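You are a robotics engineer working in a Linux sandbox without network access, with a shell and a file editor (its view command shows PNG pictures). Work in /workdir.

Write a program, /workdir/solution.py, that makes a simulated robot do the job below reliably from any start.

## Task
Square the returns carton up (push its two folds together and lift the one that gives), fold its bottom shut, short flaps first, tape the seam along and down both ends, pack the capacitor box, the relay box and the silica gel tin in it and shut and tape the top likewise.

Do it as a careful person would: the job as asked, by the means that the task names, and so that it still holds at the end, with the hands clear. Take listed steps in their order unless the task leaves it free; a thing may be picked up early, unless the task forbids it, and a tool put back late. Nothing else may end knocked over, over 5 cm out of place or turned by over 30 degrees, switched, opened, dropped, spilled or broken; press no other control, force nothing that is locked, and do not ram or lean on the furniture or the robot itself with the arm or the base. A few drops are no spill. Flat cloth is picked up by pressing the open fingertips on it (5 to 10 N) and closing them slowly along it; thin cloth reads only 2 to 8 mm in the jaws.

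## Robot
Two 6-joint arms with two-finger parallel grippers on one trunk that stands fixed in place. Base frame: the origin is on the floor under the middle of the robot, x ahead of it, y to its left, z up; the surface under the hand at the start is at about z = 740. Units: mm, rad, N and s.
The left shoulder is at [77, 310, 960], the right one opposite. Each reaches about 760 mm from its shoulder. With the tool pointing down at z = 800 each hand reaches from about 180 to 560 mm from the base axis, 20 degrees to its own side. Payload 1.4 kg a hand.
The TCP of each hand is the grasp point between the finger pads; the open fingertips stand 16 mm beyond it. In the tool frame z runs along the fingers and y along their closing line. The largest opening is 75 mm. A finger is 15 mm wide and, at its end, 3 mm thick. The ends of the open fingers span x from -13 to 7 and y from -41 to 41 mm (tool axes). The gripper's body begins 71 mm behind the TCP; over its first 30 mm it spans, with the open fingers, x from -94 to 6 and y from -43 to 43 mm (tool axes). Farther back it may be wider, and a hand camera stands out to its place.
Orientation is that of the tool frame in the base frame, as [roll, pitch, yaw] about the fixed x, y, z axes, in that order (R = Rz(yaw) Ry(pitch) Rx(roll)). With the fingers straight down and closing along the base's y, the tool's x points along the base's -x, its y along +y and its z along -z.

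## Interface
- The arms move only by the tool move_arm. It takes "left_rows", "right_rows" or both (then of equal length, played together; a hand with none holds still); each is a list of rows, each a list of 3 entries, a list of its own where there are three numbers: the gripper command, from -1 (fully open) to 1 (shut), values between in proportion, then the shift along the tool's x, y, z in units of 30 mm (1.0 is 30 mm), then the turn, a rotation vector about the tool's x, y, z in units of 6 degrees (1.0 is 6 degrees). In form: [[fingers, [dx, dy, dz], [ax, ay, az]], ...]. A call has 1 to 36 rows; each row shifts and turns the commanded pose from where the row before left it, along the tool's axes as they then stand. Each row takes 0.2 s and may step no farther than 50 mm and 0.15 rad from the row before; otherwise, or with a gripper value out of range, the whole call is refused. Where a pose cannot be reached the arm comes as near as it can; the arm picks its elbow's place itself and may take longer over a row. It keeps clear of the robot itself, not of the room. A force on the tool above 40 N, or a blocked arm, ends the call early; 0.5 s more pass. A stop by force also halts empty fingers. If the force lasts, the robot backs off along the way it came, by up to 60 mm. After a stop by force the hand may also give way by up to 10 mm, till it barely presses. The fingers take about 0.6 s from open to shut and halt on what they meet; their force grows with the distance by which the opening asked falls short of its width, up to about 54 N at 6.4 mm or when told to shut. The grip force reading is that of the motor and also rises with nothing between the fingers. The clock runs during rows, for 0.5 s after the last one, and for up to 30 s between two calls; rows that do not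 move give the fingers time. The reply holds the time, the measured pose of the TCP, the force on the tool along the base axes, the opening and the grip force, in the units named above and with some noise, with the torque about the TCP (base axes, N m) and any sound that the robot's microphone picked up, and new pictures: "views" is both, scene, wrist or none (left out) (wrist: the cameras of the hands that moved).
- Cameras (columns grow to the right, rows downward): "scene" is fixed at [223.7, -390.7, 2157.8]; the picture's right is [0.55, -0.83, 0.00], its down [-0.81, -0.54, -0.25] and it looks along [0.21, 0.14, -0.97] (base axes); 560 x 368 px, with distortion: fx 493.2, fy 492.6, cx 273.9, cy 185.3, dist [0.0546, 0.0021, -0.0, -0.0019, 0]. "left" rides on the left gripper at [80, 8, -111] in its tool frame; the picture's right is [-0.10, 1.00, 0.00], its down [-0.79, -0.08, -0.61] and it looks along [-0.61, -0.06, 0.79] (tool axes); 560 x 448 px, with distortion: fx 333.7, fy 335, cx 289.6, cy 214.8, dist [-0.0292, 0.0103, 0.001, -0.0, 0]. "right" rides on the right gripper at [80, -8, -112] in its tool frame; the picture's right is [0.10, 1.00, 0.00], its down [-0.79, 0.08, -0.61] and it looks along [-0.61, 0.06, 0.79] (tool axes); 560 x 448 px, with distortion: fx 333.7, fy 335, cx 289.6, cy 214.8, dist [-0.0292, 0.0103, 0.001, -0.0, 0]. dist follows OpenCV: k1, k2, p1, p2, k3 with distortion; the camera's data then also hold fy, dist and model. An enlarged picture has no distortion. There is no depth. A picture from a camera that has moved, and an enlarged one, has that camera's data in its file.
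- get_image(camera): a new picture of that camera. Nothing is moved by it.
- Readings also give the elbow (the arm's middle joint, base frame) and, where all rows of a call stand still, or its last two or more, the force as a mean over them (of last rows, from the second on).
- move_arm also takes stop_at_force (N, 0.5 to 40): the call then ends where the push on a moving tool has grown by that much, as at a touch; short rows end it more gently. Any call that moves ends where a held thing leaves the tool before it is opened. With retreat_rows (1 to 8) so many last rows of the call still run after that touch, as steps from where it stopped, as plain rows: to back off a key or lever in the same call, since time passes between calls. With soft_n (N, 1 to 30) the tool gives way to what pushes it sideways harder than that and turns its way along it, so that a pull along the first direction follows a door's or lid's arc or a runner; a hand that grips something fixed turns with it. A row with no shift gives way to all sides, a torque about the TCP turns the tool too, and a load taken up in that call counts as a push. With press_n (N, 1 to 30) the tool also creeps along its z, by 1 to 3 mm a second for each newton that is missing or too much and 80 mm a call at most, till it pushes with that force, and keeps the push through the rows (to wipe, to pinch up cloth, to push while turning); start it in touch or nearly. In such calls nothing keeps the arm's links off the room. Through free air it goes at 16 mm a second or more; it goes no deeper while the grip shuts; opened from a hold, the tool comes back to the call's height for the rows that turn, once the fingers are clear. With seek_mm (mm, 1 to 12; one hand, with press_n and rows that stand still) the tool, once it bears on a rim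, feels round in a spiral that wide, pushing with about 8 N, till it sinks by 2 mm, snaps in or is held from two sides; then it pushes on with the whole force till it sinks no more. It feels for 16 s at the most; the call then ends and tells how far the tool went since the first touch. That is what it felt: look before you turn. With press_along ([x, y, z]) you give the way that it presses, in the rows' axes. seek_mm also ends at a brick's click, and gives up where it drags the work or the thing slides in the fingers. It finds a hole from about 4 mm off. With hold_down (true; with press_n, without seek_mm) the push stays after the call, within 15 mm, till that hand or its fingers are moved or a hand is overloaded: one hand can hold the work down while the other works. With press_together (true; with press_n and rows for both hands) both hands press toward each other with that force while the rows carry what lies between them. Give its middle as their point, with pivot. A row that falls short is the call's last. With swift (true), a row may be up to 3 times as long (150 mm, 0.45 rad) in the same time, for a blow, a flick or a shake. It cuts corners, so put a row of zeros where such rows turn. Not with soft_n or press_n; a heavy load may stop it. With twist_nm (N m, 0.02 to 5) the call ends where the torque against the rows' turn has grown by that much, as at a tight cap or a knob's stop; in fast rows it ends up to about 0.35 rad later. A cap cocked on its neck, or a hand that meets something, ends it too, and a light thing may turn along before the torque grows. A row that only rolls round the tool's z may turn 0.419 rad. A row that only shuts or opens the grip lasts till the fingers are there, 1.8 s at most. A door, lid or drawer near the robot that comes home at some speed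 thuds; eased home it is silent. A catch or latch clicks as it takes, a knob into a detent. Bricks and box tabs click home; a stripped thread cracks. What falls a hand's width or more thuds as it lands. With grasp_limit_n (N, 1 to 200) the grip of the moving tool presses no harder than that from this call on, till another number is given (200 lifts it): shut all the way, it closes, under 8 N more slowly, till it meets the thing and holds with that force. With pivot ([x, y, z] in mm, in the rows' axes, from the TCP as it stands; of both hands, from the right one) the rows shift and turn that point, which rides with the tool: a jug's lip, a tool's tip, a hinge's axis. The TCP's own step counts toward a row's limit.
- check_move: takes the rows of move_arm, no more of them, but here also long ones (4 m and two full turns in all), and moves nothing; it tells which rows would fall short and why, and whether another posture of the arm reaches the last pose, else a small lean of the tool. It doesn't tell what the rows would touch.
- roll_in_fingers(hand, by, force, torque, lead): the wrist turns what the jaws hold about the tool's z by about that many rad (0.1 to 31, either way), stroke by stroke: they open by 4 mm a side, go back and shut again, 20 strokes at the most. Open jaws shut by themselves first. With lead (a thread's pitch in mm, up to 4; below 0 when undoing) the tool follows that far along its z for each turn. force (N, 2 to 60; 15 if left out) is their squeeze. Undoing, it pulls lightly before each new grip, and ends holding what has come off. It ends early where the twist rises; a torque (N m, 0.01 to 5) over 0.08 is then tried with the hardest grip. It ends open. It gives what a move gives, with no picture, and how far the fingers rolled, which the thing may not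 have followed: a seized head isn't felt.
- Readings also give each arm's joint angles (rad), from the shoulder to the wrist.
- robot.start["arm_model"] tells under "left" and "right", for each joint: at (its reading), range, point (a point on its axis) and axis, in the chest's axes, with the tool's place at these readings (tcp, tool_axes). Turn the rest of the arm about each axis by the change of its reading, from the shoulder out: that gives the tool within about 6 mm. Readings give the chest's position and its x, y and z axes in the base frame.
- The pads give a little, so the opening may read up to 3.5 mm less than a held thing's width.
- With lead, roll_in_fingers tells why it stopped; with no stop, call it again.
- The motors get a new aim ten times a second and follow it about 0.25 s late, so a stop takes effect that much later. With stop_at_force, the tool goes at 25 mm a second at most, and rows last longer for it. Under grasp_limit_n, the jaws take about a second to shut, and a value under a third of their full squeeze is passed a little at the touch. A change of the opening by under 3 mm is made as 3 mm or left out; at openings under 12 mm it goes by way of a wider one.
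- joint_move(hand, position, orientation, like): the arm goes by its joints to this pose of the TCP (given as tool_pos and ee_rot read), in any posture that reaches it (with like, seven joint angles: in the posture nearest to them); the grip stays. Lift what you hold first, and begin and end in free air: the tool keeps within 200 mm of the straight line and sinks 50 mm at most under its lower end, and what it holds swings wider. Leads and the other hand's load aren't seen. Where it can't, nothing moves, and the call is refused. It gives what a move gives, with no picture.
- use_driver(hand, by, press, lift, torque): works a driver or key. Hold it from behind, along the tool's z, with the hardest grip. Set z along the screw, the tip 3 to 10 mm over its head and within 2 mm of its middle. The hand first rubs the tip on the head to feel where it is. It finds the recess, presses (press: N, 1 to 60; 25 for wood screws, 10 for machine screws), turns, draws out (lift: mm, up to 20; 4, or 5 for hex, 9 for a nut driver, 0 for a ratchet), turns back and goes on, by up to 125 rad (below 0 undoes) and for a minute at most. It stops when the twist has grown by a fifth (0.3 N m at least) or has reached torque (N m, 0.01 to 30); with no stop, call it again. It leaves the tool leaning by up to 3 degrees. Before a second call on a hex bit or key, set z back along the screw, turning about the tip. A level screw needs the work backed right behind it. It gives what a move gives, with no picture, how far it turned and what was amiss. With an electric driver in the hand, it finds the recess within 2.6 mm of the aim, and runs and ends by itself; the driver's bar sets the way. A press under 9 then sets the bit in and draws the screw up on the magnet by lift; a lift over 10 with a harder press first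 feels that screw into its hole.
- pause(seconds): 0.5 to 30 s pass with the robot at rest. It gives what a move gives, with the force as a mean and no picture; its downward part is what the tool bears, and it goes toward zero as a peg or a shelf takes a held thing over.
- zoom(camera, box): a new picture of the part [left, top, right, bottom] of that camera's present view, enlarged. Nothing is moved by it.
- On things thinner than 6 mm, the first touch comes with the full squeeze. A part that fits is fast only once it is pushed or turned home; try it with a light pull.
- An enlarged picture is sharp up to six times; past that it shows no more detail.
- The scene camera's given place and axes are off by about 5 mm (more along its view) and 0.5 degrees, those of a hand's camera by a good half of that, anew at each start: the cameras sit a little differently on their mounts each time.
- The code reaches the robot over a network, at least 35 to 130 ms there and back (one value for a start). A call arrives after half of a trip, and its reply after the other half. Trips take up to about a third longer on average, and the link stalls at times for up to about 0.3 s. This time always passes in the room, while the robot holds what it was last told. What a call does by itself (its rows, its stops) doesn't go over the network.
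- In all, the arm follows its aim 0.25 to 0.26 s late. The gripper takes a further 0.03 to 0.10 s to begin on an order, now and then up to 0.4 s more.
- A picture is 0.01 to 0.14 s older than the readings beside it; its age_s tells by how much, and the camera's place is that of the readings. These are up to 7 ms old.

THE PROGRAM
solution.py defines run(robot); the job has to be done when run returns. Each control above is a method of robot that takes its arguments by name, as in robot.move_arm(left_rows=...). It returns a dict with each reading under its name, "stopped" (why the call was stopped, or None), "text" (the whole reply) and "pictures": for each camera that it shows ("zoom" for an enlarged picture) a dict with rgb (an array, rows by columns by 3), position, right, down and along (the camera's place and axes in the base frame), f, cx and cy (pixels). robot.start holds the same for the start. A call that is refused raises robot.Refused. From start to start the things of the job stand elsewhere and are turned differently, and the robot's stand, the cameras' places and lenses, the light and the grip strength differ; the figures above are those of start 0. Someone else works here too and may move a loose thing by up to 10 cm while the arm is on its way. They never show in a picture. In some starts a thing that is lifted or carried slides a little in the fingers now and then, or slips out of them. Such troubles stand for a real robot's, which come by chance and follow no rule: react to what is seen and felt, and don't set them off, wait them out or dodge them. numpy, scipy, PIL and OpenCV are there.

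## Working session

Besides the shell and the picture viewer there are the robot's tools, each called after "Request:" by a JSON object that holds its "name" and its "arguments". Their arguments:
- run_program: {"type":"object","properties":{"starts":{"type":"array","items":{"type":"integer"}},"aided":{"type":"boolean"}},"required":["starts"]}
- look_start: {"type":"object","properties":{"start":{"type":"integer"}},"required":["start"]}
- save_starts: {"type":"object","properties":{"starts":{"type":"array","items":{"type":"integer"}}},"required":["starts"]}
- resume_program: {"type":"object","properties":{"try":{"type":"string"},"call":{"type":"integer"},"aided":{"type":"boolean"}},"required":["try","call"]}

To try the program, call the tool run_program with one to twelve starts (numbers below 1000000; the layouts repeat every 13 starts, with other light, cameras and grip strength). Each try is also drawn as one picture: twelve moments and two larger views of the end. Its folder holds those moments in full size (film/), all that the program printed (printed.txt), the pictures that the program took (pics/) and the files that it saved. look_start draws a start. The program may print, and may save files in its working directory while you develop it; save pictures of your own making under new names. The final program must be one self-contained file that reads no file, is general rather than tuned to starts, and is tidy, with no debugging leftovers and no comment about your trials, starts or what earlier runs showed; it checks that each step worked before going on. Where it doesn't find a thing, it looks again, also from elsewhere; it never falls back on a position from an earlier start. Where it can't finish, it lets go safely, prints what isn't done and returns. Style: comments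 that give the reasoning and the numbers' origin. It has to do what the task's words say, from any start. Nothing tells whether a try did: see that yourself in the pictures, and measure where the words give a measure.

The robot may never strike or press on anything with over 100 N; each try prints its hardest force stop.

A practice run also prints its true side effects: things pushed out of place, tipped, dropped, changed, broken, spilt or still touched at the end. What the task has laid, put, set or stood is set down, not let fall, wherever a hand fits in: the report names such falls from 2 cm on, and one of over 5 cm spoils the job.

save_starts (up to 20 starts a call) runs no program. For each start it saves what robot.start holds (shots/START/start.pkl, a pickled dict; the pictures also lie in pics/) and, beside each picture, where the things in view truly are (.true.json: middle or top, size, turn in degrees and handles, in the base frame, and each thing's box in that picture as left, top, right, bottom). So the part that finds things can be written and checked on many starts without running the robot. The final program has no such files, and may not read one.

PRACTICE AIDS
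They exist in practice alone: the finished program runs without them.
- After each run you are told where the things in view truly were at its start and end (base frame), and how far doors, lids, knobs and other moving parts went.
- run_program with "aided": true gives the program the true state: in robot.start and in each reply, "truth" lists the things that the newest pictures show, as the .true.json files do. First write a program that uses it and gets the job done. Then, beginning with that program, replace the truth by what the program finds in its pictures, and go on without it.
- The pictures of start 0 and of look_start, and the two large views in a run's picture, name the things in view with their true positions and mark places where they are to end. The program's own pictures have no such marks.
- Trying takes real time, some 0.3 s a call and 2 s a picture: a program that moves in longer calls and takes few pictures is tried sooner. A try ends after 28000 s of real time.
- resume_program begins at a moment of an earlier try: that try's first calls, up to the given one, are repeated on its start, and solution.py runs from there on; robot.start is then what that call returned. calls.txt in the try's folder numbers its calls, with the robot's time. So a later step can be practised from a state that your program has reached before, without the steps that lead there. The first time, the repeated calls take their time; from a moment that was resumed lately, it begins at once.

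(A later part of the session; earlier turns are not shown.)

```bash
cd /workdir; cat src/c_things.py src/e_eyes.py
```

```text
# ----------------------------------------------------------------------------- the things
NEAR, RIGHT, FAR, LEFT = range(4)  # the carton's sides, as seen from the robot at a yaw of 0
OPEN, SHUT = (0, 0, 0, 0), (90, 90, 90, 90)
CIRCLE = turn(Z, np.arange(32) * np.pi / 16) @ X


def frame_of(y, z):
    return np.c_[np.cross(y, z), y, z]


def corners(centre, half, R):
    return centre + (np.array(list(itertools.product((-1, 1), repeat=3))) * half) @ R.T


class Carton:
    """The carton, resting on the table with the middle of its walls over (x, y). Its creases
    are 240 and 170 mm apart, its walls 100 mm high, its flaps 85 mm long, its board 4 mm thick.
    At a yaw of 0 its long walls run from left to right (u). pitch: 0 lying with the end to be
    worked on toward the robot, 90 with that end up. skew: the angle between its walls, 2 when
    flat. flaps, under: how far the flaps of that end and of the other one are folded in."""

    def __init__(self, x, y, yaw, pitch=90.0, skew=90.0, flaps=OPEN, under=OPEN):
        self.state = dict(x=x, y=y, yaw=yaw, pitch=pitch, skew=skew, flaps=flaps, under=under)
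        self.__dict__.update(self.state)
        self.u = turn(Z, yaw * DEG) @ -Y
        self.v = np.cross(Z, self.u)
        self.frame = np.c_[self.u, self.v, Z]
        self.axes = turn(self.u, -pitch * DEG) @ np.c_[self.u, Z, -self.v]
        long, short = 120 * self.u, 85 * self.axes @ vec(np.cos(skew * DEG), np.sin(skew * DEG), 0)
        self.creases = np.array([-long - short, long - short, long + short, short - long])
        self.middle = vec(x, y, 0)
        self.middle[2] = TABLE_Z - self.outline()[..., 2].min()

    def but(self, **changes):
        return Carton(**{**self.state, **changes})

    def moved(self, **by):
        return self.but(**{name: self.state[name] + change for name, change in by.items()})

    def off(self, other):
        """How far it is from another pose, with a degree of yaw counted as 4 mm."""
        return np.linalg.norm([self.x - other.x, self.y - other.y, 4 * wrap(self.yaw - other.yaw)])

    def way_to(self, goal, count):
        by = {name: goal.state[name] - self.state[name] for name in ("x", "y", "yaw", "skew")}
        return [self.moved(**{name: t * change for name, change in by.items()}) for t in np.linspace(0, 1, count)]

    def at(self, u, v, height):
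        return vec(self.x, self.y, TABLE_Z + height) + u * self.u + v * self.v

    def flap(self, side, angle=None, end=1):
        """The middle of a flap's hinge, half of that hinge as a vector, the direction from the
        hinge to the flap's free edge, and the normal in which the flap moves as it folds in."""
        a, b = self.creases[side], self.creases[(side + 1) % 4]
        angle = ((self.flaps if end > 0 else self.under)[side] if angle is None else angle) * DEG
        up, inward = end * self.axes[:, 2], np.cross(self.axes[:, 2], unit(b - a))
        # The short flaps hinge one thickness lower, so as to lie under the long ones.
        hinge = self.middle + (a + b) / 2 + (47 if side % 2 else 51) * up - 2 * inward
        return (hinge, (b - a) / 2, np.cos(angle) * up + np.sin(angle) * inward,
                np.cos(angle) * inward - np.sin(angle) * up)

    def boxes(self, without=None):
        """Walls and flaps as boxes; `without` leaves out that side's flap of the working end."""
        boxes = []
        for side in range(4):
            for end in (1, -1):
                hinge, half, out, normal = self.flap(side, end=end)
                size = (2 * np.linalg.norm(half), 4, 85)
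                if (side, end) != (without, 1):
                    boxes.append(box(hinge + 42.5 * out, size, frame_of(normal, out)))
            hinge, _, up, inward = self.flap(side, 0)
            boxes.append(box(hinge - up * ((hinge - self.middle) @ up), (size[0] + 8, 4, 100), frame_of(inward, up)))
        return boxes

    def outline(self):
        return np.array([corners(*b) for b in self.boxes()])

    def well(self):
        """All that is not inside the open carton, up to the height of its flaps."""
        height = self.top() + 83
        return [box(self.at(218 * u, 183 * v, height / 2), (600 - 400 * abs(u), 600 - 400 * abs(v), height), self.frame)
                for u, v in ((1, 0), (-1, 0), (0, 1), (0, -1))]

    def rim(self):
        """Points all over its walls and flaps, some 30 mm apart."""
        flaps = [self.flap(side, end=end) for side in range(4) for end in (1, -1)]
        along = np.linspace(-1, 1, 8)[:, None]
        return np.vstack([hinge + along * half + reach * out for hinge, half, out, _ in flaps for reach in (-25, 0, 30, 60, 85)])

    def top(self):
        """The height of the long flaps' outer faces above the table, once they are shut."""
        return self.middle[2] - TABLE_Z + 53

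    def pinch(self, side, along, slant, flip, askew=0.0, back=0.0):
        """The pose of jaws that hold a flap 64 mm from its hinge and `along` from its middle.
        The fingers point at the hinge, turned by `slant` within the flap's plane and by `askew`
        out of it; `back` draws them off the flap."""
        hinge, half, out, _ = self.flap(side)
        aim, normal = self.flap(side, self.flaps[side] + askew)[2:]
        z = -aim * np.cos(slant * DEG) + unit(half) * np.sin(slant * DEG)
        return hinge + 64 * out + along * unit(half) - back * z, frame_of(flip * normal, z)

    def bent(self, side, angle):
        return self.but(flaps=tuple(angle if i == side else a for i, a in enumerate(self.flaps)))


class Good:
    """One of the things to be packed, by the middle of its top face and its yaw."""
    SIZES = {"capacitor box": vec(110, 54, 42), "relay box": vec(100, 48, 36), "silica gel tin": vec(52, 52, 47)}

    def __init__(self, name, top, yaw):
        self.name, self.top, self.yaw, self.size = name, top, yaw, self.SIZES[name]
        self.round = self.size[0] == self.size[1]

    def moved(self, x=0.0, y=0.0, yaw=0.0):
        return Good(self.name, self.top + vec(x, y, 0), self.yaw + yaw)

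    def boxes(self):
        return [box(self.top - Z * self.size[2] / 2, self.size, turn(Z, self.yaw * DEG))]

    def pose(self, hold, up=0.0):
        """The hand's pose for a hold (heading, lean, side), with the fingertips 24 mm below the top."""
        heading, lean, side = hold
        return self.top + (up - 8) * Z, down(self.yaw + heading, lean, side)

    def balls(self, hold):
        """The good in the tool's frame, once it is held."""
        middles = np.outer((-1, 0, 1), X) * (self.size[0] - self.size[1]) / 2 + (8 - self.size[2] / 2) * Z
        return np.c_[middles @ down(0, hold[1]), [30] * 3]

    def rim(self):
        """Points round the top face, from its middle, and their outward normals, side by side."""
        if self.round:
            return 25.6 * CIRCLE, CIRCLE
        axes, along = turn(Z, self.yaw * DEG), np.linspace(-0.85, 0.85, 8)[:, None]
        sides = [(X, Y), (Y, -X), (-X, -Y), (-Y, X)]
        points = np.vstack([(normal + along * way) * self.size / 2 for normal, way in sides])
        return points @ axes.T, np.repeat([normal for normal, _ in sides], 8, 0) @ axes.T


class Gun:
    """The tape gun. In its own frame x runs from the handle to the head and z is up as it lies
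    on its side; the sizes were measured in the pictures."""
    HUB, HANDLE, ROLLER = vec(33, 11, 27), vec(-90, -17, 0), vec(139, -49, 0)
    BALLS = vec([-138, -17, 0, 20], [-100, -17, 0, 20], [105, -30, 0, 28], [139, -49, 0, 26],
                *[[33 + 30 * x, 11 + 30 * y, 0, 29] for x, y, _ in CIRCLE[::4]])

    def __init__(self, x, y, yaw):
        self.x, self.y, self.yaw = x, y, yaw
        self.centre, self.axes = vec(x, y, TABLE_Z + 29), turn(Z, yaw * DEG)

    def moved(self, x=0.0, y=0.0, yaw=0.0):
        return Gun(self.x + x, self.y + y, self.yaw + yaw)

    def boxes(self):
        parts = ((33, 11, 0), (108, 108, 58)), ((120, -35, 0), (65, 55, 58)), (self.HANDLE, (130, 21, 29))
        return [box(self.centre + self.axes @ middle, size, self.axes) for middle, size in parts]

    def outline(self):
        """Its red parts: the hub of the roll and the handle."""
        return [self.centre + (self.HUB + 36 * CIRCLE) @ self.axes.T, corners(*self.boxes()[2])]

    def pose(self, grasp, up=0.0):
        return self.centre + self.axes @ grasp.at + up * Z, self.axes @ grasp.axes


class Grasp:
    """The hand on the gun's handle, in the gun's frame. The fingers are tilted toward the head,
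    and to the side; facing is 1 with the hand's camera toward the head, and -1 the other way round."""

    def __init__(self, tilt, facing, side=0.0):
        self.at = vec(-62, -17, -2)
        self.axes = turn(X, -side * DEG) @ frame_of(-facing * Y, turn(Y, -tilt * DEG) @ -Z)

    def in_tool(self, points):
        return (points - self.at) @ self.axes

    def balls(self):
        return np.c_[self.in_tool(Gun.BALLS[:, :3]), Gun.BALLS[:, 3]]


class Eyes:
    """Takes pictures and finds the things in them."""

    def __init__(self, arms):
        self.arms = arms
        self.scene = View(arms.robot.start["pictures"]["scene"])
        self.cast = vec(0, 0, 0)
        self.shift = vec(0, 0, 0)  # from where the scene camera sees things to where the hands find them

    def view(self, points=None):
        """The scene camera's picture: all of it, or enlarged round some points."""
        robot = self.arms.robot
        if points is None:
            picture = robot.get_image(camera="scene")["pictures"]["scene"]
        else:
            p = self.scene.pixels(points.reshape(-1, 3) - self.shift)
            low = np.clip(p.min(0), 0, self.scene.size - 50)
            high = np.clip(p.max(0), low + 50, self.scene.size)
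            picture = robot.zoom(camera="scene", box=[int(n) for n in (*low, *high)])["pictures"]["zoom"]
        view = View(picture, self.cast)
        view.position += self.shift
        return self.without_arms(view, 8)

    def without_arms(self, view, margin):
        for hand in HANDS:
            centres, radii = self.arms.balls(hand, inverse(hand, *self.arms.pose(hand))[0])
            view.hidden |= view.drawn([], (centres, radii + margin)) > 0
        return view

    def around(self, centre, radius):
        return self.view(corners(centre, vec(radius, radius, 10), np.eye(3)))

    def about(self, carton, margin, others=()):
        """The carton with a margin round it. Left out are its contents, other things such as
        the gun's roll, and what is too dark to show a colour."""
        view = self.view(carton.outline() + corners(0, vec(margin, margin, 0), np.eye(3))[:, None, None])
        view.hidden |= view.drawn([corners(*b) for b in others]) > view.drawn(carton.outline())
        view.hidden |= (view.tones()[..., 2] < -1.6) & ~board_mask(view)
        if carton.under == SHUT:
            view.hidden |= view.drawn([corners(carton.middle - 15 * Z, vec(105, 70, 18), carton.frame)]) > 0
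        return view

    def from_hand(self, hand):
        view = View(self.arms.robot.get_image(camera=hand)["pictures"][hand])
        view.hidden[320:] = True  # the gripper's rail
        return self.without_arms(view, 3)

    def peer(self, hand, target, normal, boxes, distance=150):
        """A hand's picture of a place on a surface, taken as squarely as the arm allows.
        The place comes to lie in the clear part of the picture, just beyond the fingertips."""
        arms, aim = self.arms, vec(-0.3 * distance, 0, distance)
        R = np.array([down(heading, lean, side) for heading in range(-120, 121, 15)
                      for lean in (-15, 0, 15, 30, 45) for side in (0, -20, 20)])
        p = target - R @ aim
        facing = -(R @ unit(aim - vec(80, 0, -111))) @ normal
        room = arms.room(hand, p, R, boxes, -1, arms.balls(OTHER[hand]))
        effort = np.abs(inverse(hand, p, R)[0] - arms.joints(hand)).max(-1)
        best = np.argmax(np.minimum(3 * room, 60) + 40 * facing - 3 * effort)
        arms.travel({hand: (p[best], R[best])}, boxes, {hand: -1})
        return self.from_hand(hand)

    def sight(self, balls, points):
        """For each point, by how much the scene camera's line of sight to it clears the balls."""
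        rays = points - self.scene.position
        rays /= np.linalg.norm(rays, axis=-1, keepdims=True)
        centres = balls[0] - self.scene.position
        aside = np.sqrt(np.maximum((centres ** 2).sum(-1)[..., None] - (centres @ rays.T) ** 2, 0))
        return (aside - balls[1][:, None]).min(-2)

    def make_way(self, points, boxes, hands=HANDS):
        """Parks those hands that hide any of the points, as near by as will do."""
        arms, goals, points = self.arms, {}, points.reshape(-1, 3)
        for hand in hands:
            if (self.sight(arms.balls(hand), points) < 25).any():
                parks = [(shoulder(hand) + turn(Z, bearing * DEG) @ vec(out, 0, up), down(bearing, lean))
                         for bearing in SIDE[hand] * vec(-15, 0, 20, 40, 60, 75)
                         for out, up, lean in ((260, 40, 0), (330, 90, 25))]
                p, R = stack(parks)
                q = inverse(hand, p, R)[0]
                hides = (self.sight(arms.balls(hand, q), points) < 25).mean(-1)
                cramped = arms.room(hand, p, R, boxes) < 10
                goal = parks[np.argmin(1000 * cramped + 30 * hides + np.abs(q - arms.joints(hand)).max(-1))]
                if np.linalg.norm(goal[0] - arms.command[hand][0]) > 1:
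                    goals[hand] = goal
        if goals:
            arms.travel(goals, boxes)

    def line_up(self, place, boxes):
        """The scene camera's given place is off, which shifts things on the table by up to 2 cm.
        Each hand shows it the fingertips over a clear place, and the difference is kept."""
        arms, errors = self.arms, []
        for hand in HANDS:
            ray = place + 60 * SIDE[hand] * Y - self.scene.position
            spot = self.scene.position + ray * (1 + 45 / ray[2])
            R = np.array([down(heading, lean, side) for heading in range(-90, 91, 30)
                          for lean in (-20, 0, 25, 45) for side in (-52, -38, 38, 52)])
            p = spot - R @ FINGERTIP
            centres, radii = arms.balls(hand, inverse(hand, p, R)[0], 1)
            body = slice(2 * len(FINGER_BALLS), None)
            seen = self.sight((centres[:, body], radii[body]), spot[None])[:, 0]
            best = np.argmax(np.minimum(4 * arms.room(hand, p, R, boxes, 1), seen))
            self.make_way(place + grid(np.arange(-120, 121, 40), np.arange(-160, 161, 40), 0), boxes, [OTHER[hand]])
            arms.travel({hand: (p[best], R[best])}, boxes, {hand: 1})
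            errors += fingertip_error(self.around(spot, 100), *arms.pose(hand))
        errors = [error for error in errors if np.linalg.norm(error) < 33]
        if errors:
            self.shift = self.shift + np.mean(errors, 0)
        return errors

    def carton(self, guesses, others, **steps):
        """The carton that fits best, from guesses at its state, with its misfit and the picture.
        Where it is not near the first guess, it is looked for all over the table."""
        steps = dict(x=6, y=6, yaw=3, **steps)
        view = self.about(guesses[0], 70, others)
        best = *fit_outline(view, board_mask(view), guesses[0], steps), view
        if best[1] > 0.18:
            view = self.view()
            x, y, _ = card_patch(view, guesses[0].middle[2] - TABLE_Z).mean(0)
            fits = [fit_outline(view, board_mask(view), guess.but(x=x, y=y).moved(yaw=yaw), steps)
                    for guess in guesses for yaw in (0, -40, 40)]
            guess = min(fits, key=lambda fit: fit[1])[0]
            view = self.about(guess, 50, others)
            best = min(best, (*fit_outline(view, board_mask(view), guess, steps), view), key=lambda fit: fit[1])
        return best

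    def flat(self):
        guess = guess_flat(self.view())
        view = self.about(guess, 30)
        flat, misfit = fit_outline(view, board_mask(view), guess, dict(x=5, y=5, yaw=2))
        return slot_side(view, flat), misfit

    def off_seam(self, carton, roller):
        """How far to the side of the seam the gun's roller is, by the band of tape that runs
        round it. The carton is found in the same picture, so the camera's own error drops out."""
        view = self.view(np.vstack([*carton.outline(), corners(roller, vec(60, 60, 0), np.eye(3))]))
        carton = fit_outline(view, board_mask(view), carton, dict(x=4, y=4, yaw=2))[0]
        middle = roller - carton.v * ((roller - carton.middle) @ carton.v)
        places = middle + grid(np.arange(-9.0, 4), np.arange(-65.0, 66), 0) @ carton.frame.T
        band = np.convolve(view.sample(colours(view)[1], places).mean(0) - 0.3, np.ones(48), "same")
        DEBUG(view, roller, middle + (band.argmax() - 65.5) * carton.v)
        return band.argmax() - 65.5 if band.max() > 15 else (roller - middle) @ carton.v

    def tail(self, hand, carton, boxes):
        """How long a stretch of tape there is on the end wall next to this hand."""
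        end = -SIDE[hand] * carton.u
        middle = carton.at(0, 0, carton.top()) + 124 * end
        view = self.peer(hand, middle - 40 * Z, end, boxes)
        taped = tape_along(view, middle + grid(np.arange(-15.0, 120), np.arange(-60.0, 60), 0) @ [-Z, carton.v, end])
        DEBUG(view, middle)
        return max((len(list(rows)) for tape, rows in itertools.groupby(taped) if tape), default=0)

    def good(self, view, name, others):
        """A good on the table. The best match in the whole picture is checked in an enlarged one;
        if it fails there, the next best is tried. None if none holds."""
        hidden, size = view.hidden.copy(), Good.SIZES[name]
        view.hidden |= view.drawn([corners(*b) for b in others]) > 0
        guess, found = Good(name, vec(490, 70, TABLE_Z + 6 + size[2]), 0), (None, 0.3)
        for _ in range(3):
            rough = match_rim(view, guess, 330, 2.5)[0]
            found = max(found, match_rim(self.around(rough.top, 85), rough, 20, 1.0), key=lambda match: match[1])
            if found[1] > 0.6:
                break
            view.hidden |= view.drawn([corners(*rough.boxes()[0])]) > 0
        view.hidden = hidden
        return found[0]
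```

```bash
cd /workdir; cat src/d_pictures.py
```

```text
# ----------------------------------------------------------------------------- pictures
class View:
    """A picture, freed of distortion, with its camera."""

    def __init__(self, picture, cast=vec(0, 0, 0)):
        self.position = vec(*picture["position"])
        self.axes = np.c_[picture["right"], picture["down"], picture["along"]]
        self.K = vec([picture["f"], 0, picture["cx"]], [0, picture.get("fy", picture["f"]), picture["cy"]], [0, 0, 1])
        self.rgb = np.ascontiguousarray(picture["rgb"])
        if "dist" in picture:
            self.rgb = cv2.undistort(self.rgb, self.K, vec(*picture["dist"]))
        self.size, self.cast = vec(*self.rgb.shape[1::-1]), cast.astype(np.float32)
        self.hidden = np.zeros(self.rgb.shape[:2], bool)  # where the arms are in the way

    def pixels(self, points):
        p = (points - self.position) @ self.axes @ self.K.T
        return p[..., :2] / np.maximum(p[..., 2:], 1.0)

    def sees(self, points):
        p = self.pixels(points)
        column, row = np.moveaxis(np.clip(p, 0, self.size - 1).astype(int), -1, 0)
        return ((p >= 0) & (p <= self.size - 1)).all(-1) & ~self.hidden[row, column]

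    def on_level(self, pixels, z):
        """Where the rays through these pixels meet the level z."""
        rays = np.concatenate([pixels, np.ones_like(pixels[..., :1])], -1) @ np.linalg.inv(self.K).T @ self.axes.T
        return self.position + rays * (z - self.position[2]) / rays[..., 2:]

    def sample(self, image, points):
        p = self.pixels(points).astype(np.float32)
        return cv2.remap(image.astype(np.float32), p[..., 0], p[..., 1], cv2.INTER_LINEAR)

    def tones(self, blur=0.8):
        """log(red / green), log(blue / green), log(green). A colour cast only shifts these."""
        light = np.log(cv2.GaussianBlur(self.rgb.astype(np.float32), (0, 0), blur) + 4)
        return np.dstack([light[..., 0] - light[..., 1], light[..., 2] - light[..., 1], light[..., 1]]) - self.cast

    def drawn(self, solids, balls=((), ())):
        """Where convex solids (given by their corners) and balls lie in the picture."""
        mask = np.zeros(self.rgb.shape[:2], np.uint8)
        for points in solids:
            hull = cv2.convexHull(np.int32(np.clip(self.pixels(points), -9000, 9000) * 16))
            cv2.fillConvexPoly(mask, hull, 1, shift=4)
        for centre, radius in zip(*balls):
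            depth = (centre - self.position) @ self.axes[:, 2]
            if depth > 2 * radius:
                cv2.circle(mask, np.int32(self.pixels(centre)).tolist(), int(radius * self.K[0, 0] / depth), 1, -1)
        return mask


def grid(xs, ys, z=TABLE_Z):
    return np.stack(np.meshgrid(xs, ys, [z], indexing="ij"), -1)[:, :, 0]


def opened(mask, size):
    disc = cv2.getStructuringElement(cv2.MORPH_ELLIPSE, (size, size))
    return cv2.morphologyEx(mask.astype(np.uint8), cv2.MORPH_OPEN, disc) > 0


def blobs(mask, least):
    """The connected parts of a mask that have at least so many pixels, the largest first."""
    count, labels, stats, _ = cv2.connectedComponentsWithStats(mask.astype(np.uint8))
    areas = stats[:, cv2.CC_STAT_AREA]
    return [labels == i for i in np.argsort(-areas) if i and areas[i] >= least]


# The table as far as the arms work on it, in cells of 4 mm.
CELL = 4.0
MAP = grid(np.arange(140, 820, CELL), np.arange(-800, 500, CELL))
# The tones of the carton's board in a picture whose greys are neutral.
CARD_TONE = vec(0.17, -0.40, 0.0)


def colour_cast(view):
    """What has to be taken from a camera's tones to make greys neutral. The carton is the only
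    large tan thing on the table in front of the robot, so it serves as the reference."""
    places = grid(np.arange(200, 640, CELL), np.arange(-480, 150, CELL))
    tones = view.sample(view.tones(), places)[view.sees(places)]
    red, blue, light = tones.T
    card = (red - blue > 0.3) & (blue < -0.1) & (red > -0.15) & (red < 0.6) & (light > 4.4)
    if card.sum() < 500:
        raise Trouble("no carton in sight")
    for _ in range(3):
        card = (np.abs(tones - np.median(tones[card], 0)) < vec(0.1, 0.1, 0.4)).all(-1)
    return np.median(tones[card], 0) - CARD_TONE


def colours(view):
    """Masks of the tan board and of the orange tape."""
    red, blue, _ = np.moveaxis(view.tones(), -1, 0)
    scarlet = (red > 0.2) & (blue > -0.45 * red - 0.08)
    orange = (red > 0.15) & (blue < -0.68) & (red < -0.62 * blue)
    return (red > 0.01) & (blue < -0.2) & ~scarlet & ~orange, orange


def board_mask(view):
    """The carton's board, with any tape on it."""
    return np.logical_or(*colours(view))


def red_mask(view):
    """The gun's red in a hand's picture, where strong light bleaches it to a pale pink."""
    red, blue, light = np.moveaxis(view.tones(), -1, 0)
    return (red > np.interp(light, (5.0, 5.4), (0.22, 0.05))) & (blue > -0.45 * red - 0.06)


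def best_of(cost, steps, rounds=2):
    """The offsets, in the order of `steps`, that a simplex search finds to cost least."""
    best = np.zeros(len(steps))
    for scale in 0.3 ** np.arange(rounds):
        simplex = best + np.vstack([0 * best, scale * np.eye(len(steps))])
        best = minimize(lambda x: cost(x * steps), best, method="Nelder-Mead",
                        options=dict(initial_simplex=simplex, xatol=0.03, fatol=np.inf, maxfev=50 * len(steps))).x
    return best * steps


def fit_outline(view, mask, guess, steps):
    """Changes a thing's pose, by the named steps, until its outline covers a mask. Gives the
    thing and its misfit: the area where the two differ, as a share of its own."""
    votes = np.where(view.hidden, 0, np.where(mask, 1, -1)).astype(np.float32)

    def shape(by):
        return guess.moved(**dict(zip(steps, by)))

    def cost(by):
        return -cv2.sumElems(cv2.bitwise_and(votes, votes, mask=view.drawn(shape(by).outline())))[0]

    thing = shape(best_of(cost, vec(*steps.values())))
    inside = view.drawn(thing.outline()) > 0
    near = cv2.dilate(inside.astype(np.uint8), np.ones((41, 41))) > 0
    wrong = (inside & (votes < 0)).sum() + (near & ~inside & (votes > 0)).sum()
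    return thing, (wrong + 1) / ((inside & (votes > 0)).sum() + 1)


def card_patch(view, height):
    """The places, on a level so high above the table, of the largest patch of board."""
    patches = blobs(opened((view.sample(board_mask(view), MAP + height * Z) > 0.5) & (MAP[..., 0] < 760), 7), 800)
    if not patches:
        raise Trouble("the carton is not in sight")
    return MAP[patches[0]]


def guess_flat(view):
    (x, y), (width, length), angle = cv2.minAreaRect(card_patch(view, 10)[:, :2].astype(np.float32))
    return Carton(x, y, wrap(angle + 90 * (width > length), 180), pitch=0, skew=2)


def slot_side(view, flat):
    """The flat carton with its yaw the right way round. The slots between the upper flaps show
    as dark lines 35 mm from the middle, on the side of the short wall."""
    light = view.tones()[..., 2]

    def depth(carton):
        lines = carton.at(0, 0, 12) + grid(np.arange(-47, -23.0), np.r_[-125:-60:4, 60:125:4], 0) @ [carton.u, carton.v, Z]
        profile = np.median(view.sample(light, lines), 1)
        return np.median(profile) - profile.min()

    return max(flat, flat.but(yaw=wrap(flat.yaw + 180)), key=depth)


def is_folded(view, carton, side):
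    """Whether a flap is folded in: its lit face then ends in an edge, over the inside of the carton."""
    hinge, half, out, _ = carton.flap(side)
    inward = carton.flap(side, 0)[3]
    places = hinge + 85 * out[2] * Z + grid(np.arange(32.0, 110), np.arange(-50.0, 51, 5), 0) @ [inward, unit(half), Z]
    tones = view.sample(view.tones(), places)
    step = np.median(np.abs(tones[:-10] - tones[10:]).max(-1), 1)
    face = np.percentile(tones[:-10, :, 2], 30, 1) > -0.5
    print("      folded", side, step[::4].round(1), face[::4] * 1)
    return bool(((step > 0.25) & face).any())


def tape_along(view, places):
    """For each row of places, 120 mm across a seam, whether the 48 mm tape lies there. In light
    and in shade it is redder than the board, by 0.75 and more in log(red / blue)."""
    red, blue, _ = np.moveaxis(view.sample(view.tones(), places), -1, 0)
    board = np.median((red - blue)[:, np.r_[:25, -25:0]])
    print("      tape", round(board, 2), np.sort(red - blue, 1)[::10, -36].round(1))
    return (red - blue > board + 0.42).sum(1) > 35


def seam_taped(view, carton):
    """For each millimetre along the middle of the carton's upper face, whether there is tape."""
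    return tape_along(view, carton.at(0, 0, 106 + 83 * (carton.under == OPEN or carton.pitch < 90))
                      + grid(np.arange(-108.0, 108), np.arange(-60.0, 60), 0) @ carton.frame.T)


def pitch_of(view, carton):
    """Which way up the carton is once its bottom is taped; its outline is much the same each way.
    It shows the tape, a wall that is evenly lit, or its shaded inside."""
    if seam_taped(view, carton.but(pitch=-90)).mean() > 0.5:
        return -90
    face = carton.at(0, -30 * (carton.pitch == 0), 183) + grid(np.arange(-100.0, 101, 4), np.arange(-64.0, 65, 4), 0) @ carton.frame.T
    low, high = np.percentile(view.sample(view.tones()[..., 2], face), (8, 92))
    print("      face", round(low, 2), round(high, 2))
    return 0 if low > -0.35 and high - low < 0.25 else 90


def fingertip_error(view, p, R):
    """From where shut fingertips are seen to where the hand's pose puts them: one vector, or none."""
    read = p + R @ FINGERTIP
    places = read + grid(np.arange(-55.0, 55), np.arange(-55.0, 55), 0)
    red, blue, light = np.moveaxis(view.sample(view.tones(2), places), -1, 0)
    # The fingers are a dark grey, tinted a little by the carton. An opening of 7 mm drops its slots.
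    dark = blobs(opened((np.hypot(red, blue) < 0.3) & (light < -0.4), 7), 100)
    if not dark:
        return []
    # They form a wedge, and its point lies farthest along the line from the middle of its base.
    way = unit(read - view.on_level(view.pixels(p + R @ vec(-40, 0, -62)), read[2]))
    along = places[dark[0]] @ way
    end = places[dark[0]][along > along.max() - 4].mean(0) + way
    DEBUG(view, end, read)
    return [read - end]


def find_gun(view):
    """The gun, or None. Its hub is the thickest red thing, its handle the red next to that."""
    places = grid(np.arange(150, 760, CELL), np.arange(-860, -250, CELL), TABLE_Z + 50)
    red = opened((view.sample(red_mask(view), places) > 0.5) & view.sees(places), 3)
    red = cv2.morphologyEx(red.astype(np.uint8), cv2.MORPH_CLOSE, np.ones((3, 3))) > 0
    thickness = CELL * cv2.distanceTransform(red.astype(np.uint8), cv2.DIST_L2, 5)
    hub = places[np.unravel_index(thickness.argmax(), red.shape)]
    handle = red & (np.abs(np.linalg.norm(places - hub, axis=-1) - 130) < 75)
    if thickness.max() < 22 or handle.sum() < 50:
        return None
    yaw = (np.arctan2(*(hub - places[handle].mean(0))[1::-1]) - np.arctan2(*(Gun.HUB - Gun.HANDLE)[1::-1])) / DEG
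    guess = Gun(*(hub - turn(Z, yaw * DEG) @ Gun.HUB)[:2], wrap(yaw))
    gun, misfit = fit_outline(view, red_mask(view), guess, dict(x=5, y=5, yaw=4))
    return gun if misfit < 0.4 else None


def match_rim(view, guess, reach, cell, depth=0.0):
    """Looks for a good's top face within `reach` of a guess: an edge all round, with the right
    colour just inside. From near by, its distance can be told too, by steps of `depth`.
    Gives the best match and its score, from 0 to 1."""
    span = np.arange(-reach - 70, reach + 70, cell)
    places = guess.top + grid(span, span, 0)
    scale = view.K[0, 0] / np.linalg.norm(guess.top - view.position)
    tones = view.sample(view.tones(max(0.6, 0.5 * cell * scale)), places)
    seen = view.sees(places)
    red, blue, light = np.moveaxis(tones, -1, 0)
    grey = np.clip(1.8 - np.hypot(red, blue) / 0.16, 0, 1)
    # The white box is brighter than what is round it, unless that too is bleached (5.55 is full scale).
    usual = min(np.median(light[seen]) if seen.any() else 0, 5.1 - view.cast[2])
    colour = {"relay box": np.clip((blue - red - 0.12) / 0.2, 0, 1), "silica gel tin": grey,
              "capacitor box": grey * np.clip((light - usual) / 0.3, 0, 1)}
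    colour = (colour[guess.name] * seen).astype(np.float32)
    slopes = np.stack(np.gradient(tones, axis=(0, 1)), -1) * seen[..., None, None]
    tensor = np.einsum("ijca,ijcb->ijab", slopes, slopes)[..., [0, 0, 1], [0, 1, 1]].astype(np.float32)

    def edge(t, normals):
        nx, ny = normals[..., 0], normals[..., 1]
        across = t[..., 0] * nx * nx + 2 * t[..., 1] * nx * ny + t[..., 2] * ny * ny
        # Only slopes across the rim count, and strong ones no more than clear ones.
        return (across / (t[..., 0] + t[..., 2] + 0.03 ** 2)) ** 2

    def score(edges, inside):
        sides = edges.reshape(4, 8, *edges.shape[1:]).mean(1)
        return (0.7 * sides.mean(0) + 0.3 * sides.min(0)) * (0.25 + 0.75 * inside.mean(0))

    pad = int(70 / cell)

    def shifted(image, by):
        i, j = np.round(by[:2] / cell).astype(int) + pad
        return image[i:i + len(span) - 2 * pad, j:j + len(span) - 2 * pad]

    found = []
    for yaw in [0] if guess.round else range(0, 180, 5):
        points, normals = Good(guess.name, guess.top, yaw).rim()
        edges = {tuple(n): cv2.dilate(edge(tensor, n), np.ones((3, 3))) for n in np.unique(normals, axis=0)}
        scores = score(np.array([shifted(edges[tuple(n)], p) for p, n in zip(points, normals)]),
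                       np.array([shifted(colour, p - 3 * n) for p, n in zip(points, normals)]))
        i, j = np.unravel_index(scores.argmax(), scores.shape)
        found.append((scores[i, j], yaw, places[i + pad, j + pad]))
    _, yaw, top = max(found, key=lambda match: match[0])

    def at(image, points):
        on_level = view.position + (points - view.position) * (
            (guess.top[2] - view.position[2]) / (points[:, 2:] - view.position[2]))
        cells = ((on_level - places[0, 0]) / cell).astype(np.float32)
        return cv2.remap(image, cells[:, 1:2], cells[:, :1], cv2.INTER_LINEAR)[:, 0]

    def shape(by):
        # A top that is nearer to the camera than guessed looks larger.
        middle = top + vec(by[0], by[1], 0) + by[2] * unit(view.position - top)
        return Good(guess.name, middle, yaw + by[3])

    def cost(by):
        good = shape(by)
        points, normals = good.rim()
        return (by[2] / 150) ** 2 - score(edge(at(tensor, good.top + points), normals),
                                          at(colour, good.top + points - 3 * normals))

    by = best_of(cost, vec(cell, cell, depth, 3))
    return shape(by), -cost(by)


class Table:
    """Where the table's mat is bare, and what stands up behind the work."""

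    def __init__(self, view, carton):
        self.bare = np.ones(MAP.shape[:2], bool)  # until it is seen not to be
        self.edge = 0
        self.update(view, carton)
        # The near edge: the first row of the map that is mostly mat.
        counts = (self.bare & view.sees(MAP)).sum(1)
        self.edge = np.argmax(counts > 0.6 * np.percentile(counts, 80))
        self.near = min(MAP[self.edge, 0, 0], 370)
        # What reaches in from behind (the leaflet on its stand) may be as tall as that, 280 mm.
        self.tall = []
        for part in blobs(self.update(view, carton) & (MAP[..., 0] > 560) & (np.abs(MAP[..., 1] + 285) < 415), 300):
            if part[-3:].any():
                middle, size, angle = cv2.minAreaRect(MAP[part][:, :2].astype(np.float32))
                self.tall.append(box((*middle, TABLE_Z + 140), (*size, 280), turn(Z, angle * DEG)))

    def update(self, view, carton):
        """Takes in what a picture shows beside the carton. Gives the places that are taken."""
        red, blue, light = np.moveaxis(view.sample(view.tones(1.5), MAP), -1, 0)
        behind = view.sample(view.drawn([carton.outline().reshape(-1, 3)]) | view.hidden, MAP) > 0
        seen = view.sees(MAP) & ~(cv2.dilate(behind.astype(np.uint8), np.ones((7, 7))) > 0)
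        # The mat is green, though glare may bleach it nearly white.
        green = (red + blue < np.interp(light, (-0.3, -0.1), (-0.15, -0.06))) & (red < 0.04) & (blue < -0.03)
        self.bare[seen] = green[seen]
        taken = ~self.bare
        taken[:self.edge] = False
        taken = np.any([np.zeros_like(taken), *blobs(opened(taken, 6), 80)], 0)
        outside, inside = (cv2.distanceTransform(m.astype(np.uint8), cv2.DIST_L2, 5) for m in (~taken, taken))
        self.gaps = CELL * (outside - inside)
        return taken

    def gap(self, points):
        """The distance from these places to the nearest that was not bare (below 0 inside those)."""
        cells = np.round((points[..., :2] - MAP[0, 0, :2]) / CELL).astype(int)
        i, j = np.moveaxis(np.clip(cells, 0, np.array(self.gaps.shape) - 1), -1, 0)
        return self.gaps[i, j]
```

```bash
cd /workdir; cat src/f_job.py src/j_job.py
```

```text
# ----------------------------------------------------------------------------- the job
# Places (x, y, yaw) where both hands reach all round the carton, for folding and packing and for
# taping. The best comes first; the others lie ever farther to the right, away from the goods.
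FOLD_SPOTS = np.linspace((450, -190, 5), (420, -265, -1), 16)
TAPE_SPOTS = np.linspace((450, -180, 39), (385, -245, 39), 14)
# The wrist can only hold the gun upright if it has taken it with the camera toward the head,
# and for that the gun has to lie like this.
GUN_READY, TAPING = Gun(430, -530, 50), Grasp(15, 1)


class Bench:
    """What is known about the things on the table, and the ways to look at and shift the carton."""

    def __init__(self, robot):
        self.arms = Arms(robot)
        self.eyes = Eyes(self.arms)
        self.carton = self.table = self.gun = self.gun_home = None
        self.goods = {}  # those still on the table, by name; None for one that has not been found
        self.held = {}  # hand: the thing as it lay when it was picked up, and the hand's hold on it
        self.trial = 0  # how often the present step has failed

    @staticmethod
    def expect(condition, trouble):
        if not condition:
            raise Trouble(trouble)

    def others(self):
        """All that stands on the table besides the carton, as boxes."""
        things = [thing for thing in (self.gun, *self.goods.values()) if thing]
        held = [thing for thing, _ in self.held.values()]
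        return self.table.tall + [b for thing in things if thing not in held for b in thing.boxes()]

    def boxes(self):
        return self.others() + self.carton.boxes()

    def gap(self, points):
        """How far places on the table are from all else that is on it."""
        level = points * vec(1, 1, 0) + (TABLE_Z + 20) * Z
        return np.minimum(self.table.gap(points), box_gaps((level, 0), self.others()))

    def survey(self):
        arms, eyes = self.arms, self.eyes
        unknown = [box((500, 0, TABLE_Z), (600, 1600, 160)), box((850, -100, 880), (400, 800, 280))]
        eyes.make_way(grid(np.arange(260, 720, 50), np.arange(-720, 350, 50)), unknown)
        eyes.cast = colour_cast(eyes.view())
        view = eyes.view()
        self.carton, misfit = eyes.flat()
        if misfit > 0.15:
            raise Trouble("there is no flat carton in sight")
        self.table = Table(view, self.carton)
        for name in ("relay box", "capacitor box", "silica gel tin"):
            self.goods[name] = self.spot_good(view, name)
        eyes.line_up(self.free_spot(Carton(0, 0, 0)).at(0, 0, 0), self.boxes())
        x, y, _ = eyes.shift
        view.position += eyes.shift
        self.carton = self.carton.moved(x=x, y=y)
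        self.goods = {name: good and good.moved(x=x, y=y) for name, good in self.goods.items()}
        self.table = Table(view, self.carton)
        self.find_gun()

    def spot_good(self, view, name):
        floor = box((self.table.near - 200, 0, TABLE_Z + 45), (400, 1600, 2))  # glare on it can pass for a white box
        return self.eyes.good(view, name, self.boxes() + [floor])

    def find_gun(self):
        """The scene camera may not take in the gun's corner of the table, so the right hand looks."""
        spots = [vec(x, y, TABLE_Z) for x, y in ((500, -600), (480, -480), (430, -700), (590, -560), (370, -570))]
        for spot in ([self.gun.centre] if self.gun else []) + spots:
            gun = find_gun(self.eyes.peer("right", spot, Z, self.boxes(), 190))
            if gun:
                self.gun = gun
                return
        raise Trouble("the tape gun is not to be found")

    def look(self, *other_states, **steps):
        """Finds the carton again, with the hands out of the way."""
        self.eyes.make_way(self.carton.outline(), self.boxes())
        carton, misfit, view = self.eyes.carton([self.carton, *other_states], self.others(), **steps)
        if misfit > 0.3:
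            raise Trouble("the carton is not in the shape that it should have")
        self.carton = carton
        self.table.update(view, carton)
        return view

    def still_there(self):
        """Whether the carton is where it was, as far as the arms let it be seen."""
        view = self.eyes.about(self.carton, 45, self.others())
        seen, misfit = fit_outline(view, board_mask(view), self.carton, dict(x=6, y=6))
        return np.linalg.norm(seen.middle - self.carton.middle) < 12 and misfit < 0.5

    def placed(self, carton, spots):
        """This carton at each of the spots, and well on the table."""
        return [carton.but(x=max(x, self.table.near + 110), y=y, yaw=yaw) for x, y, yaw in spots]

    def free_spot(self, carton, spots=FOLD_SPOTS):
        return max(self.placed(carton, spots), key=lambda carton: min(self.gap(carton.rim()).min(), 20))

    @staticmethod
    def touches(carton):
        """Where fingertips may press the carton to shift it, in its own frame: (place, push,
        orientations of the hand), and the pairs of these that go together."""
        leans = list(itertools.product((0, -22, 22), (0, -25, 25)))
        if carton.skew < 35:  # anywhere on top of the flat carton, but well apart
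            R = np.array([turn(X, a * DEG) @ turn(Y, b * DEG) @ down(heading) for a, b in leans for heading in range(0, 360, 45)])
            touches = [(vec(u, v, 10), -Z, R) for u in range(-160, 161, 80) for v in (-100, 0, 100)]
            return touches, [(i, j) for i, j in itertools.permutations(range(len(touches)), 2)
                             if np.linalg.norm(touches[i][0] - touches[j][0]) > 150]
        touches, half = [], vec(124, 89 if carton.pitch else 52, 0)
        for axis, along, sign in itertools.product((X, Y) if carton.pitch else (X,), (0, -0.4, 0.4, -0.75, 0.75), (-1, 1)):
            inward = sign * axis
            # The fingers slant in toward the wall, so that only a tip touches it.
            slant, lean, heading = vec(*itertools.product((24, 38, 52), (0, -22, 22, -45, 45), range(0, 360, 30))).T
            R = turn(np.cross(inward, Z), slant * DEG) @ turn(inward, lean * DEG) @ down(heading)
            touches.append((half * (along * (X + Y - axis) - inward) + (carton.middle[2] - TABLE_Z + 15) * Z, inward, R))
        return touches, [(i, i ^ 1) for i in range(len(touches))]

    def shove_grips(self, way, tried):
        """The two touches that take the carton as far along a way as the arms can go, as
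        {hand: (place, push, orientation)}, and that part of the way. Places that were tried in
        vain count for less."""
        arms, (touches, pairs) = self.arms, self.touches(way[0])
        stages = [(c, out, self.others() + c.boxes()) for c, out in ((way[0], 22), *((c, 0) for c in way))]

        def reach(hand, where, push, R):
            room, score = np.full(len(R), 16.0), np.zeros(len(R))
            for done, (c, out, boxes) in enumerate(stages):
                on = room > 4
                tool = c.frame @ R[on]
                p = c.at(*(where - out * push)) + 8 * Z - tool @ FINGERTIP
                room[on] = np.minimum(room[on], arms.room(hand, p, tool, boxes, 1))
                score = np.where(room > 4, done + room / 20, score)
            # The flat side of a finger holds better on the board than its narrow edge does.
            pick = np.argmax(score - 0.5 * np.abs(R[:, :, 0] @ push) * (score > 0))
            return score[pick], (where, push, R[pick])

        plans, best = [], {hand: [reach(hand, *touch) for touch in touches] for hand in HANDS}
        for i, j in pairs:
            (a, left), (b, right) = best["left"][i], best["right"][j]
            vain = sum(np.allclose(left[0], where) for where in tried)
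            off_middle = np.linalg.norm((left[0] + right[0])[:2]) / 2
            plans.append((min(a, b) * 0.4 ** vain - off_middle / 400, dict(left=left, right=right), way[:int(min(a, b))]))
        for _, grips, part in sorted(plans, key=lambda plan: -plan[0]):
            if len(part) > 1 and ball_gap(*(
                    arms.balls(h, inverse(h, *stack(tip(h, c.frame @ R, c.at(*where)) for c in part))[0], 1)
                    for h, (where, _, R) in grips.items())).min() > 25:
                return grips, part
        return None, []

    def plan_shove(self, goal, tried):
        """Goes straight for the goal; where that gets nowhere, only slides or only turns."""
        now = self.carton
        for slide, spin in ((1, 1), (1, 0), (0, 1)):
            x, y, yaw = slide * (goal.x - now.x), slide * (goal.y - now.y), spin * wrap(goal.yaw - now.yaw)
            length = np.hypot(x, y) + 4 * abs(yaw)
            way = [now.moved(x=t * x, y=t * y, yaw=t * yaw) for t in np.linspace(0, 1, 2 + int(length / 35))]
            tightest = min(self.gap(now.rim()).min(), 0) - 8
            grips, way = self.shove_grips([*itertools.takewhile(lambda c: self.gap(c.rim()).min() > tightest, way)], tried)
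            if way and length > 8:
                return grips, way
        raise Trouble("the hands cannot get at the carton to shift it")

    def both_bear(self, pushes, least):
        """Whether both hands push in these directions, with so much between them. The joints'
        friction shifts a few newtons from one reading to the other."""
        forces = [-self.arms.force(hand) @ push for hand, push in pushes.items()]
        return MOCK or min(forces) > 1.5 and sum(forces) > least

    def slide(self, grips, way):
        """Takes the carton along a way with two fingertips, which press it with 7.5 N.
        They hold on the board better than the board does on the mat."""
        arms, start = self.arms, way[0]
        flat, extra = start.skew < 35, {hand: 0 * Z for hand in HANDS}

        def poses(c, out=0.0, force=0.0):
            return {h: tip(h, c.frame @ R, c.at(*(where - out * push)) + extra[h], force * c.frame @ push)
                    for h, (where, push, R) in grips.items()}

        arms.travel(poses(start, 22), self.boxes(), dict(left=1, right=1))
        if not self.still_there():
            return
        for hand in HANDS if flat else ():
            extra[hand] = (arms.land(hand) - start.at(*grips[hand][0])[2]) * Z
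        arms.move(poses(start, 0 if flat else 4), poses(start, force=7.5), step=6, settle=3)
        if self.both_bear({h: start.frame @ push for h, (_, push, _) in grips.items()}, 7):
            offsets = {h: arms.point(h) - start.at(*where) for h, (where, _, _) in grips.items()}
            for self.carton in (*way, way[-1]):
                across = self.carton.frame @ unit(grips["left"][0] - grips["right"][0])
                if not arms.move(poses(self.carton, force=7.5), step=10, swing=0.05):
                    break
                # The soft arms trail by a centimetre or two; that is made up for, but not against each other.
                short = {h: self.carton.at(*grips[h][0]) + offsets[h] - arms.point(h) for h in HANDS}
                for hand in HANDS:
                    change = short[hand] + across * (across @ (short[OTHER[hand]] - short[hand])) / 2
                    if flat:  # downward, a millimetre of the command makes about a newton
                        change[2] = arms.force(hand)[2] - 7.5
                    extra[hand] = np.clip(extra[hand] + 0.6 * change, -30, 30)
            arms.move(poses(self.carton, force=7.5), step=5)
        # The fingertips leave from where they are, so as not to take the carton along.
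        for hand, (where, push, _) in grips.items():
            extra[hand] = arms.point(hand) - self.carton.at(*where)
        arms.move(poses(self.carton, 8), poses(self.carton, 28), step=8)

    def shove(self, goal, will_do):
        """Slides the carton toward a goal, in as many goes as it takes until its place will do."""
        tried = []
        while not will_do(self.carton):
            if len(tried) > 5:
                raise Trouble("the carton could not be brought to where the hands can work on it")
            before = self.carton
            grips, way = self.plan_shove(goal, tried)
            self.slide(grips, way)
            self.look()
            if self.carton.off(way[-1]) > 0.6 * before.off(way[-1]):
                tried.append(grips["left"][0])

    def bring(self, spots):
        """Sees to it that the carton stands at one of the spots, more exactly so after a failure."""
        places, near = self.placed(self.carton, spots), 20 if self.trial else 28
        self.shove(self.free_spot(self.carton, spots), lambda carton: min(map(carton.off, places)) < near)


class Job(Folding, Taping, Packing):
    """The steps of the job, and what is done when one of them fails."""

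    def steps(self):
        def shut(end):
            return [("fold the %s's short flaps" % end, self.fold_short_flaps),
                    ("fold the %s's far flap" % end, lambda: self.fold_long_flap(FAR)),
                    ("fold the %s's near flap" % end, lambda: self.fold_long_flap(NEAR)),
                    ("tape the %s" % end, self.tape)]

        return [("find the things", self.survey), ("open the carton", self.square_up), ("stand it up", self.stand_up),
                ("square it up", self.true_up), *shut("bottom"), ("turn it over", self.turn_over),
                *[("pack the " + name, lambda name=name: self.pack(name)) for name in Good.SIZES],
                *shut("top"), ("put the tape gun back", self.return_gun)]

    def back_off(self, hand):
        """Takes a hand straight away from whatever it is near, by the way that frees it best."""
        arms = self.arms
        p, R = arms.pose(hand)
        ways = [length * way for length in (0, 60, 120, 200) for way in (Z, -R[:, 2], unit(Z - R[:, 2]))]

        def worth(by):
            q, spare = inverse(hand, *stack((p + t * by, R) for t in (0.25, 0.5, 0.75, 1)))
            gaps = box_gaps(arms.balls(hand, q), self.boxes() + FIXED).min(-1)
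            return min(gaps[-1], 25) + min(gaps.min(), 0) + 1000 * min(spare.min() - 0.02, 0) - 0.02 * np.linalg.norm(by)

        arms.move({hand: (p, R)}, step=10)
        arms.move({hand: (p + max(ways, key=worth), R)}, step=10, stop_at_force=15)

    def let_go(self):
        """Frees both hands. What they carry is set down where it was picked up."""
        arms = self.arms
        for hand in HANDS:
            if hand in self.held and arms.width(hand) < 10:
                del self.held[hand]
                arms.load[hand] = NOTHING
        for hand in sorted(HANDS, key=lambda hand: hand not in self.held):
            if hand not in self.held and arms.grip[hand] > 0 and arms.width(hand) > 1:
                arms.fingers({hand: max(0.6 - arms.width(hand) / 37.5, -1)})
            self.back_off(hand)
        for hand, (thing, hold) in list(self.held.items()):
            arms.travel({hand: thing.pose(hold, 40)}, self.boxes(), step=25)
            if isinstance(thing, Gun):
                self.put_gun(thing, hold)
            else:
                self.put_good(hand, thing, hold, [thing.pose(hold, 70)])

    def recover(self):
        """Finds out anew where the carton and the gun are."""
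        carton = self.carton
        if carton.flaps == carton.under == OPEN and carton.skew > 35:
            self.look(carton.but(pitch=0), carton.but(pitch=90), carton.but(pitch=0, skew=2), skew=8)
        else:
            self.look()
        self.find_gun()

    def attempt(self, name, step):
        for self.trial in range(5):
            try:
                if self.trial and self.gun:
                    self.let_go()
                    self.recover()
                step()
                return True
            except (Trouble, self.arms.robot.Refused) as trouble:
                print("Trying to %s: %s." % (name, trouble))
        return False

    def stand_back(self):
        if self.gun:
            self.let_go()
            self.eyes.make_way(self.carton.outline(), self.boxes())


def run(robot):
    job = Job(robot)
    steps = job.steps()
    undone = [name for name, _ in itertools.dropwhile(lambda step: job.attempt(*step), steps)]
    job.attempt("stand back", job.stand_back)
    print("Not done: %s." % ", ".join(undone) if undone else "The carton is packed and taped.")
```

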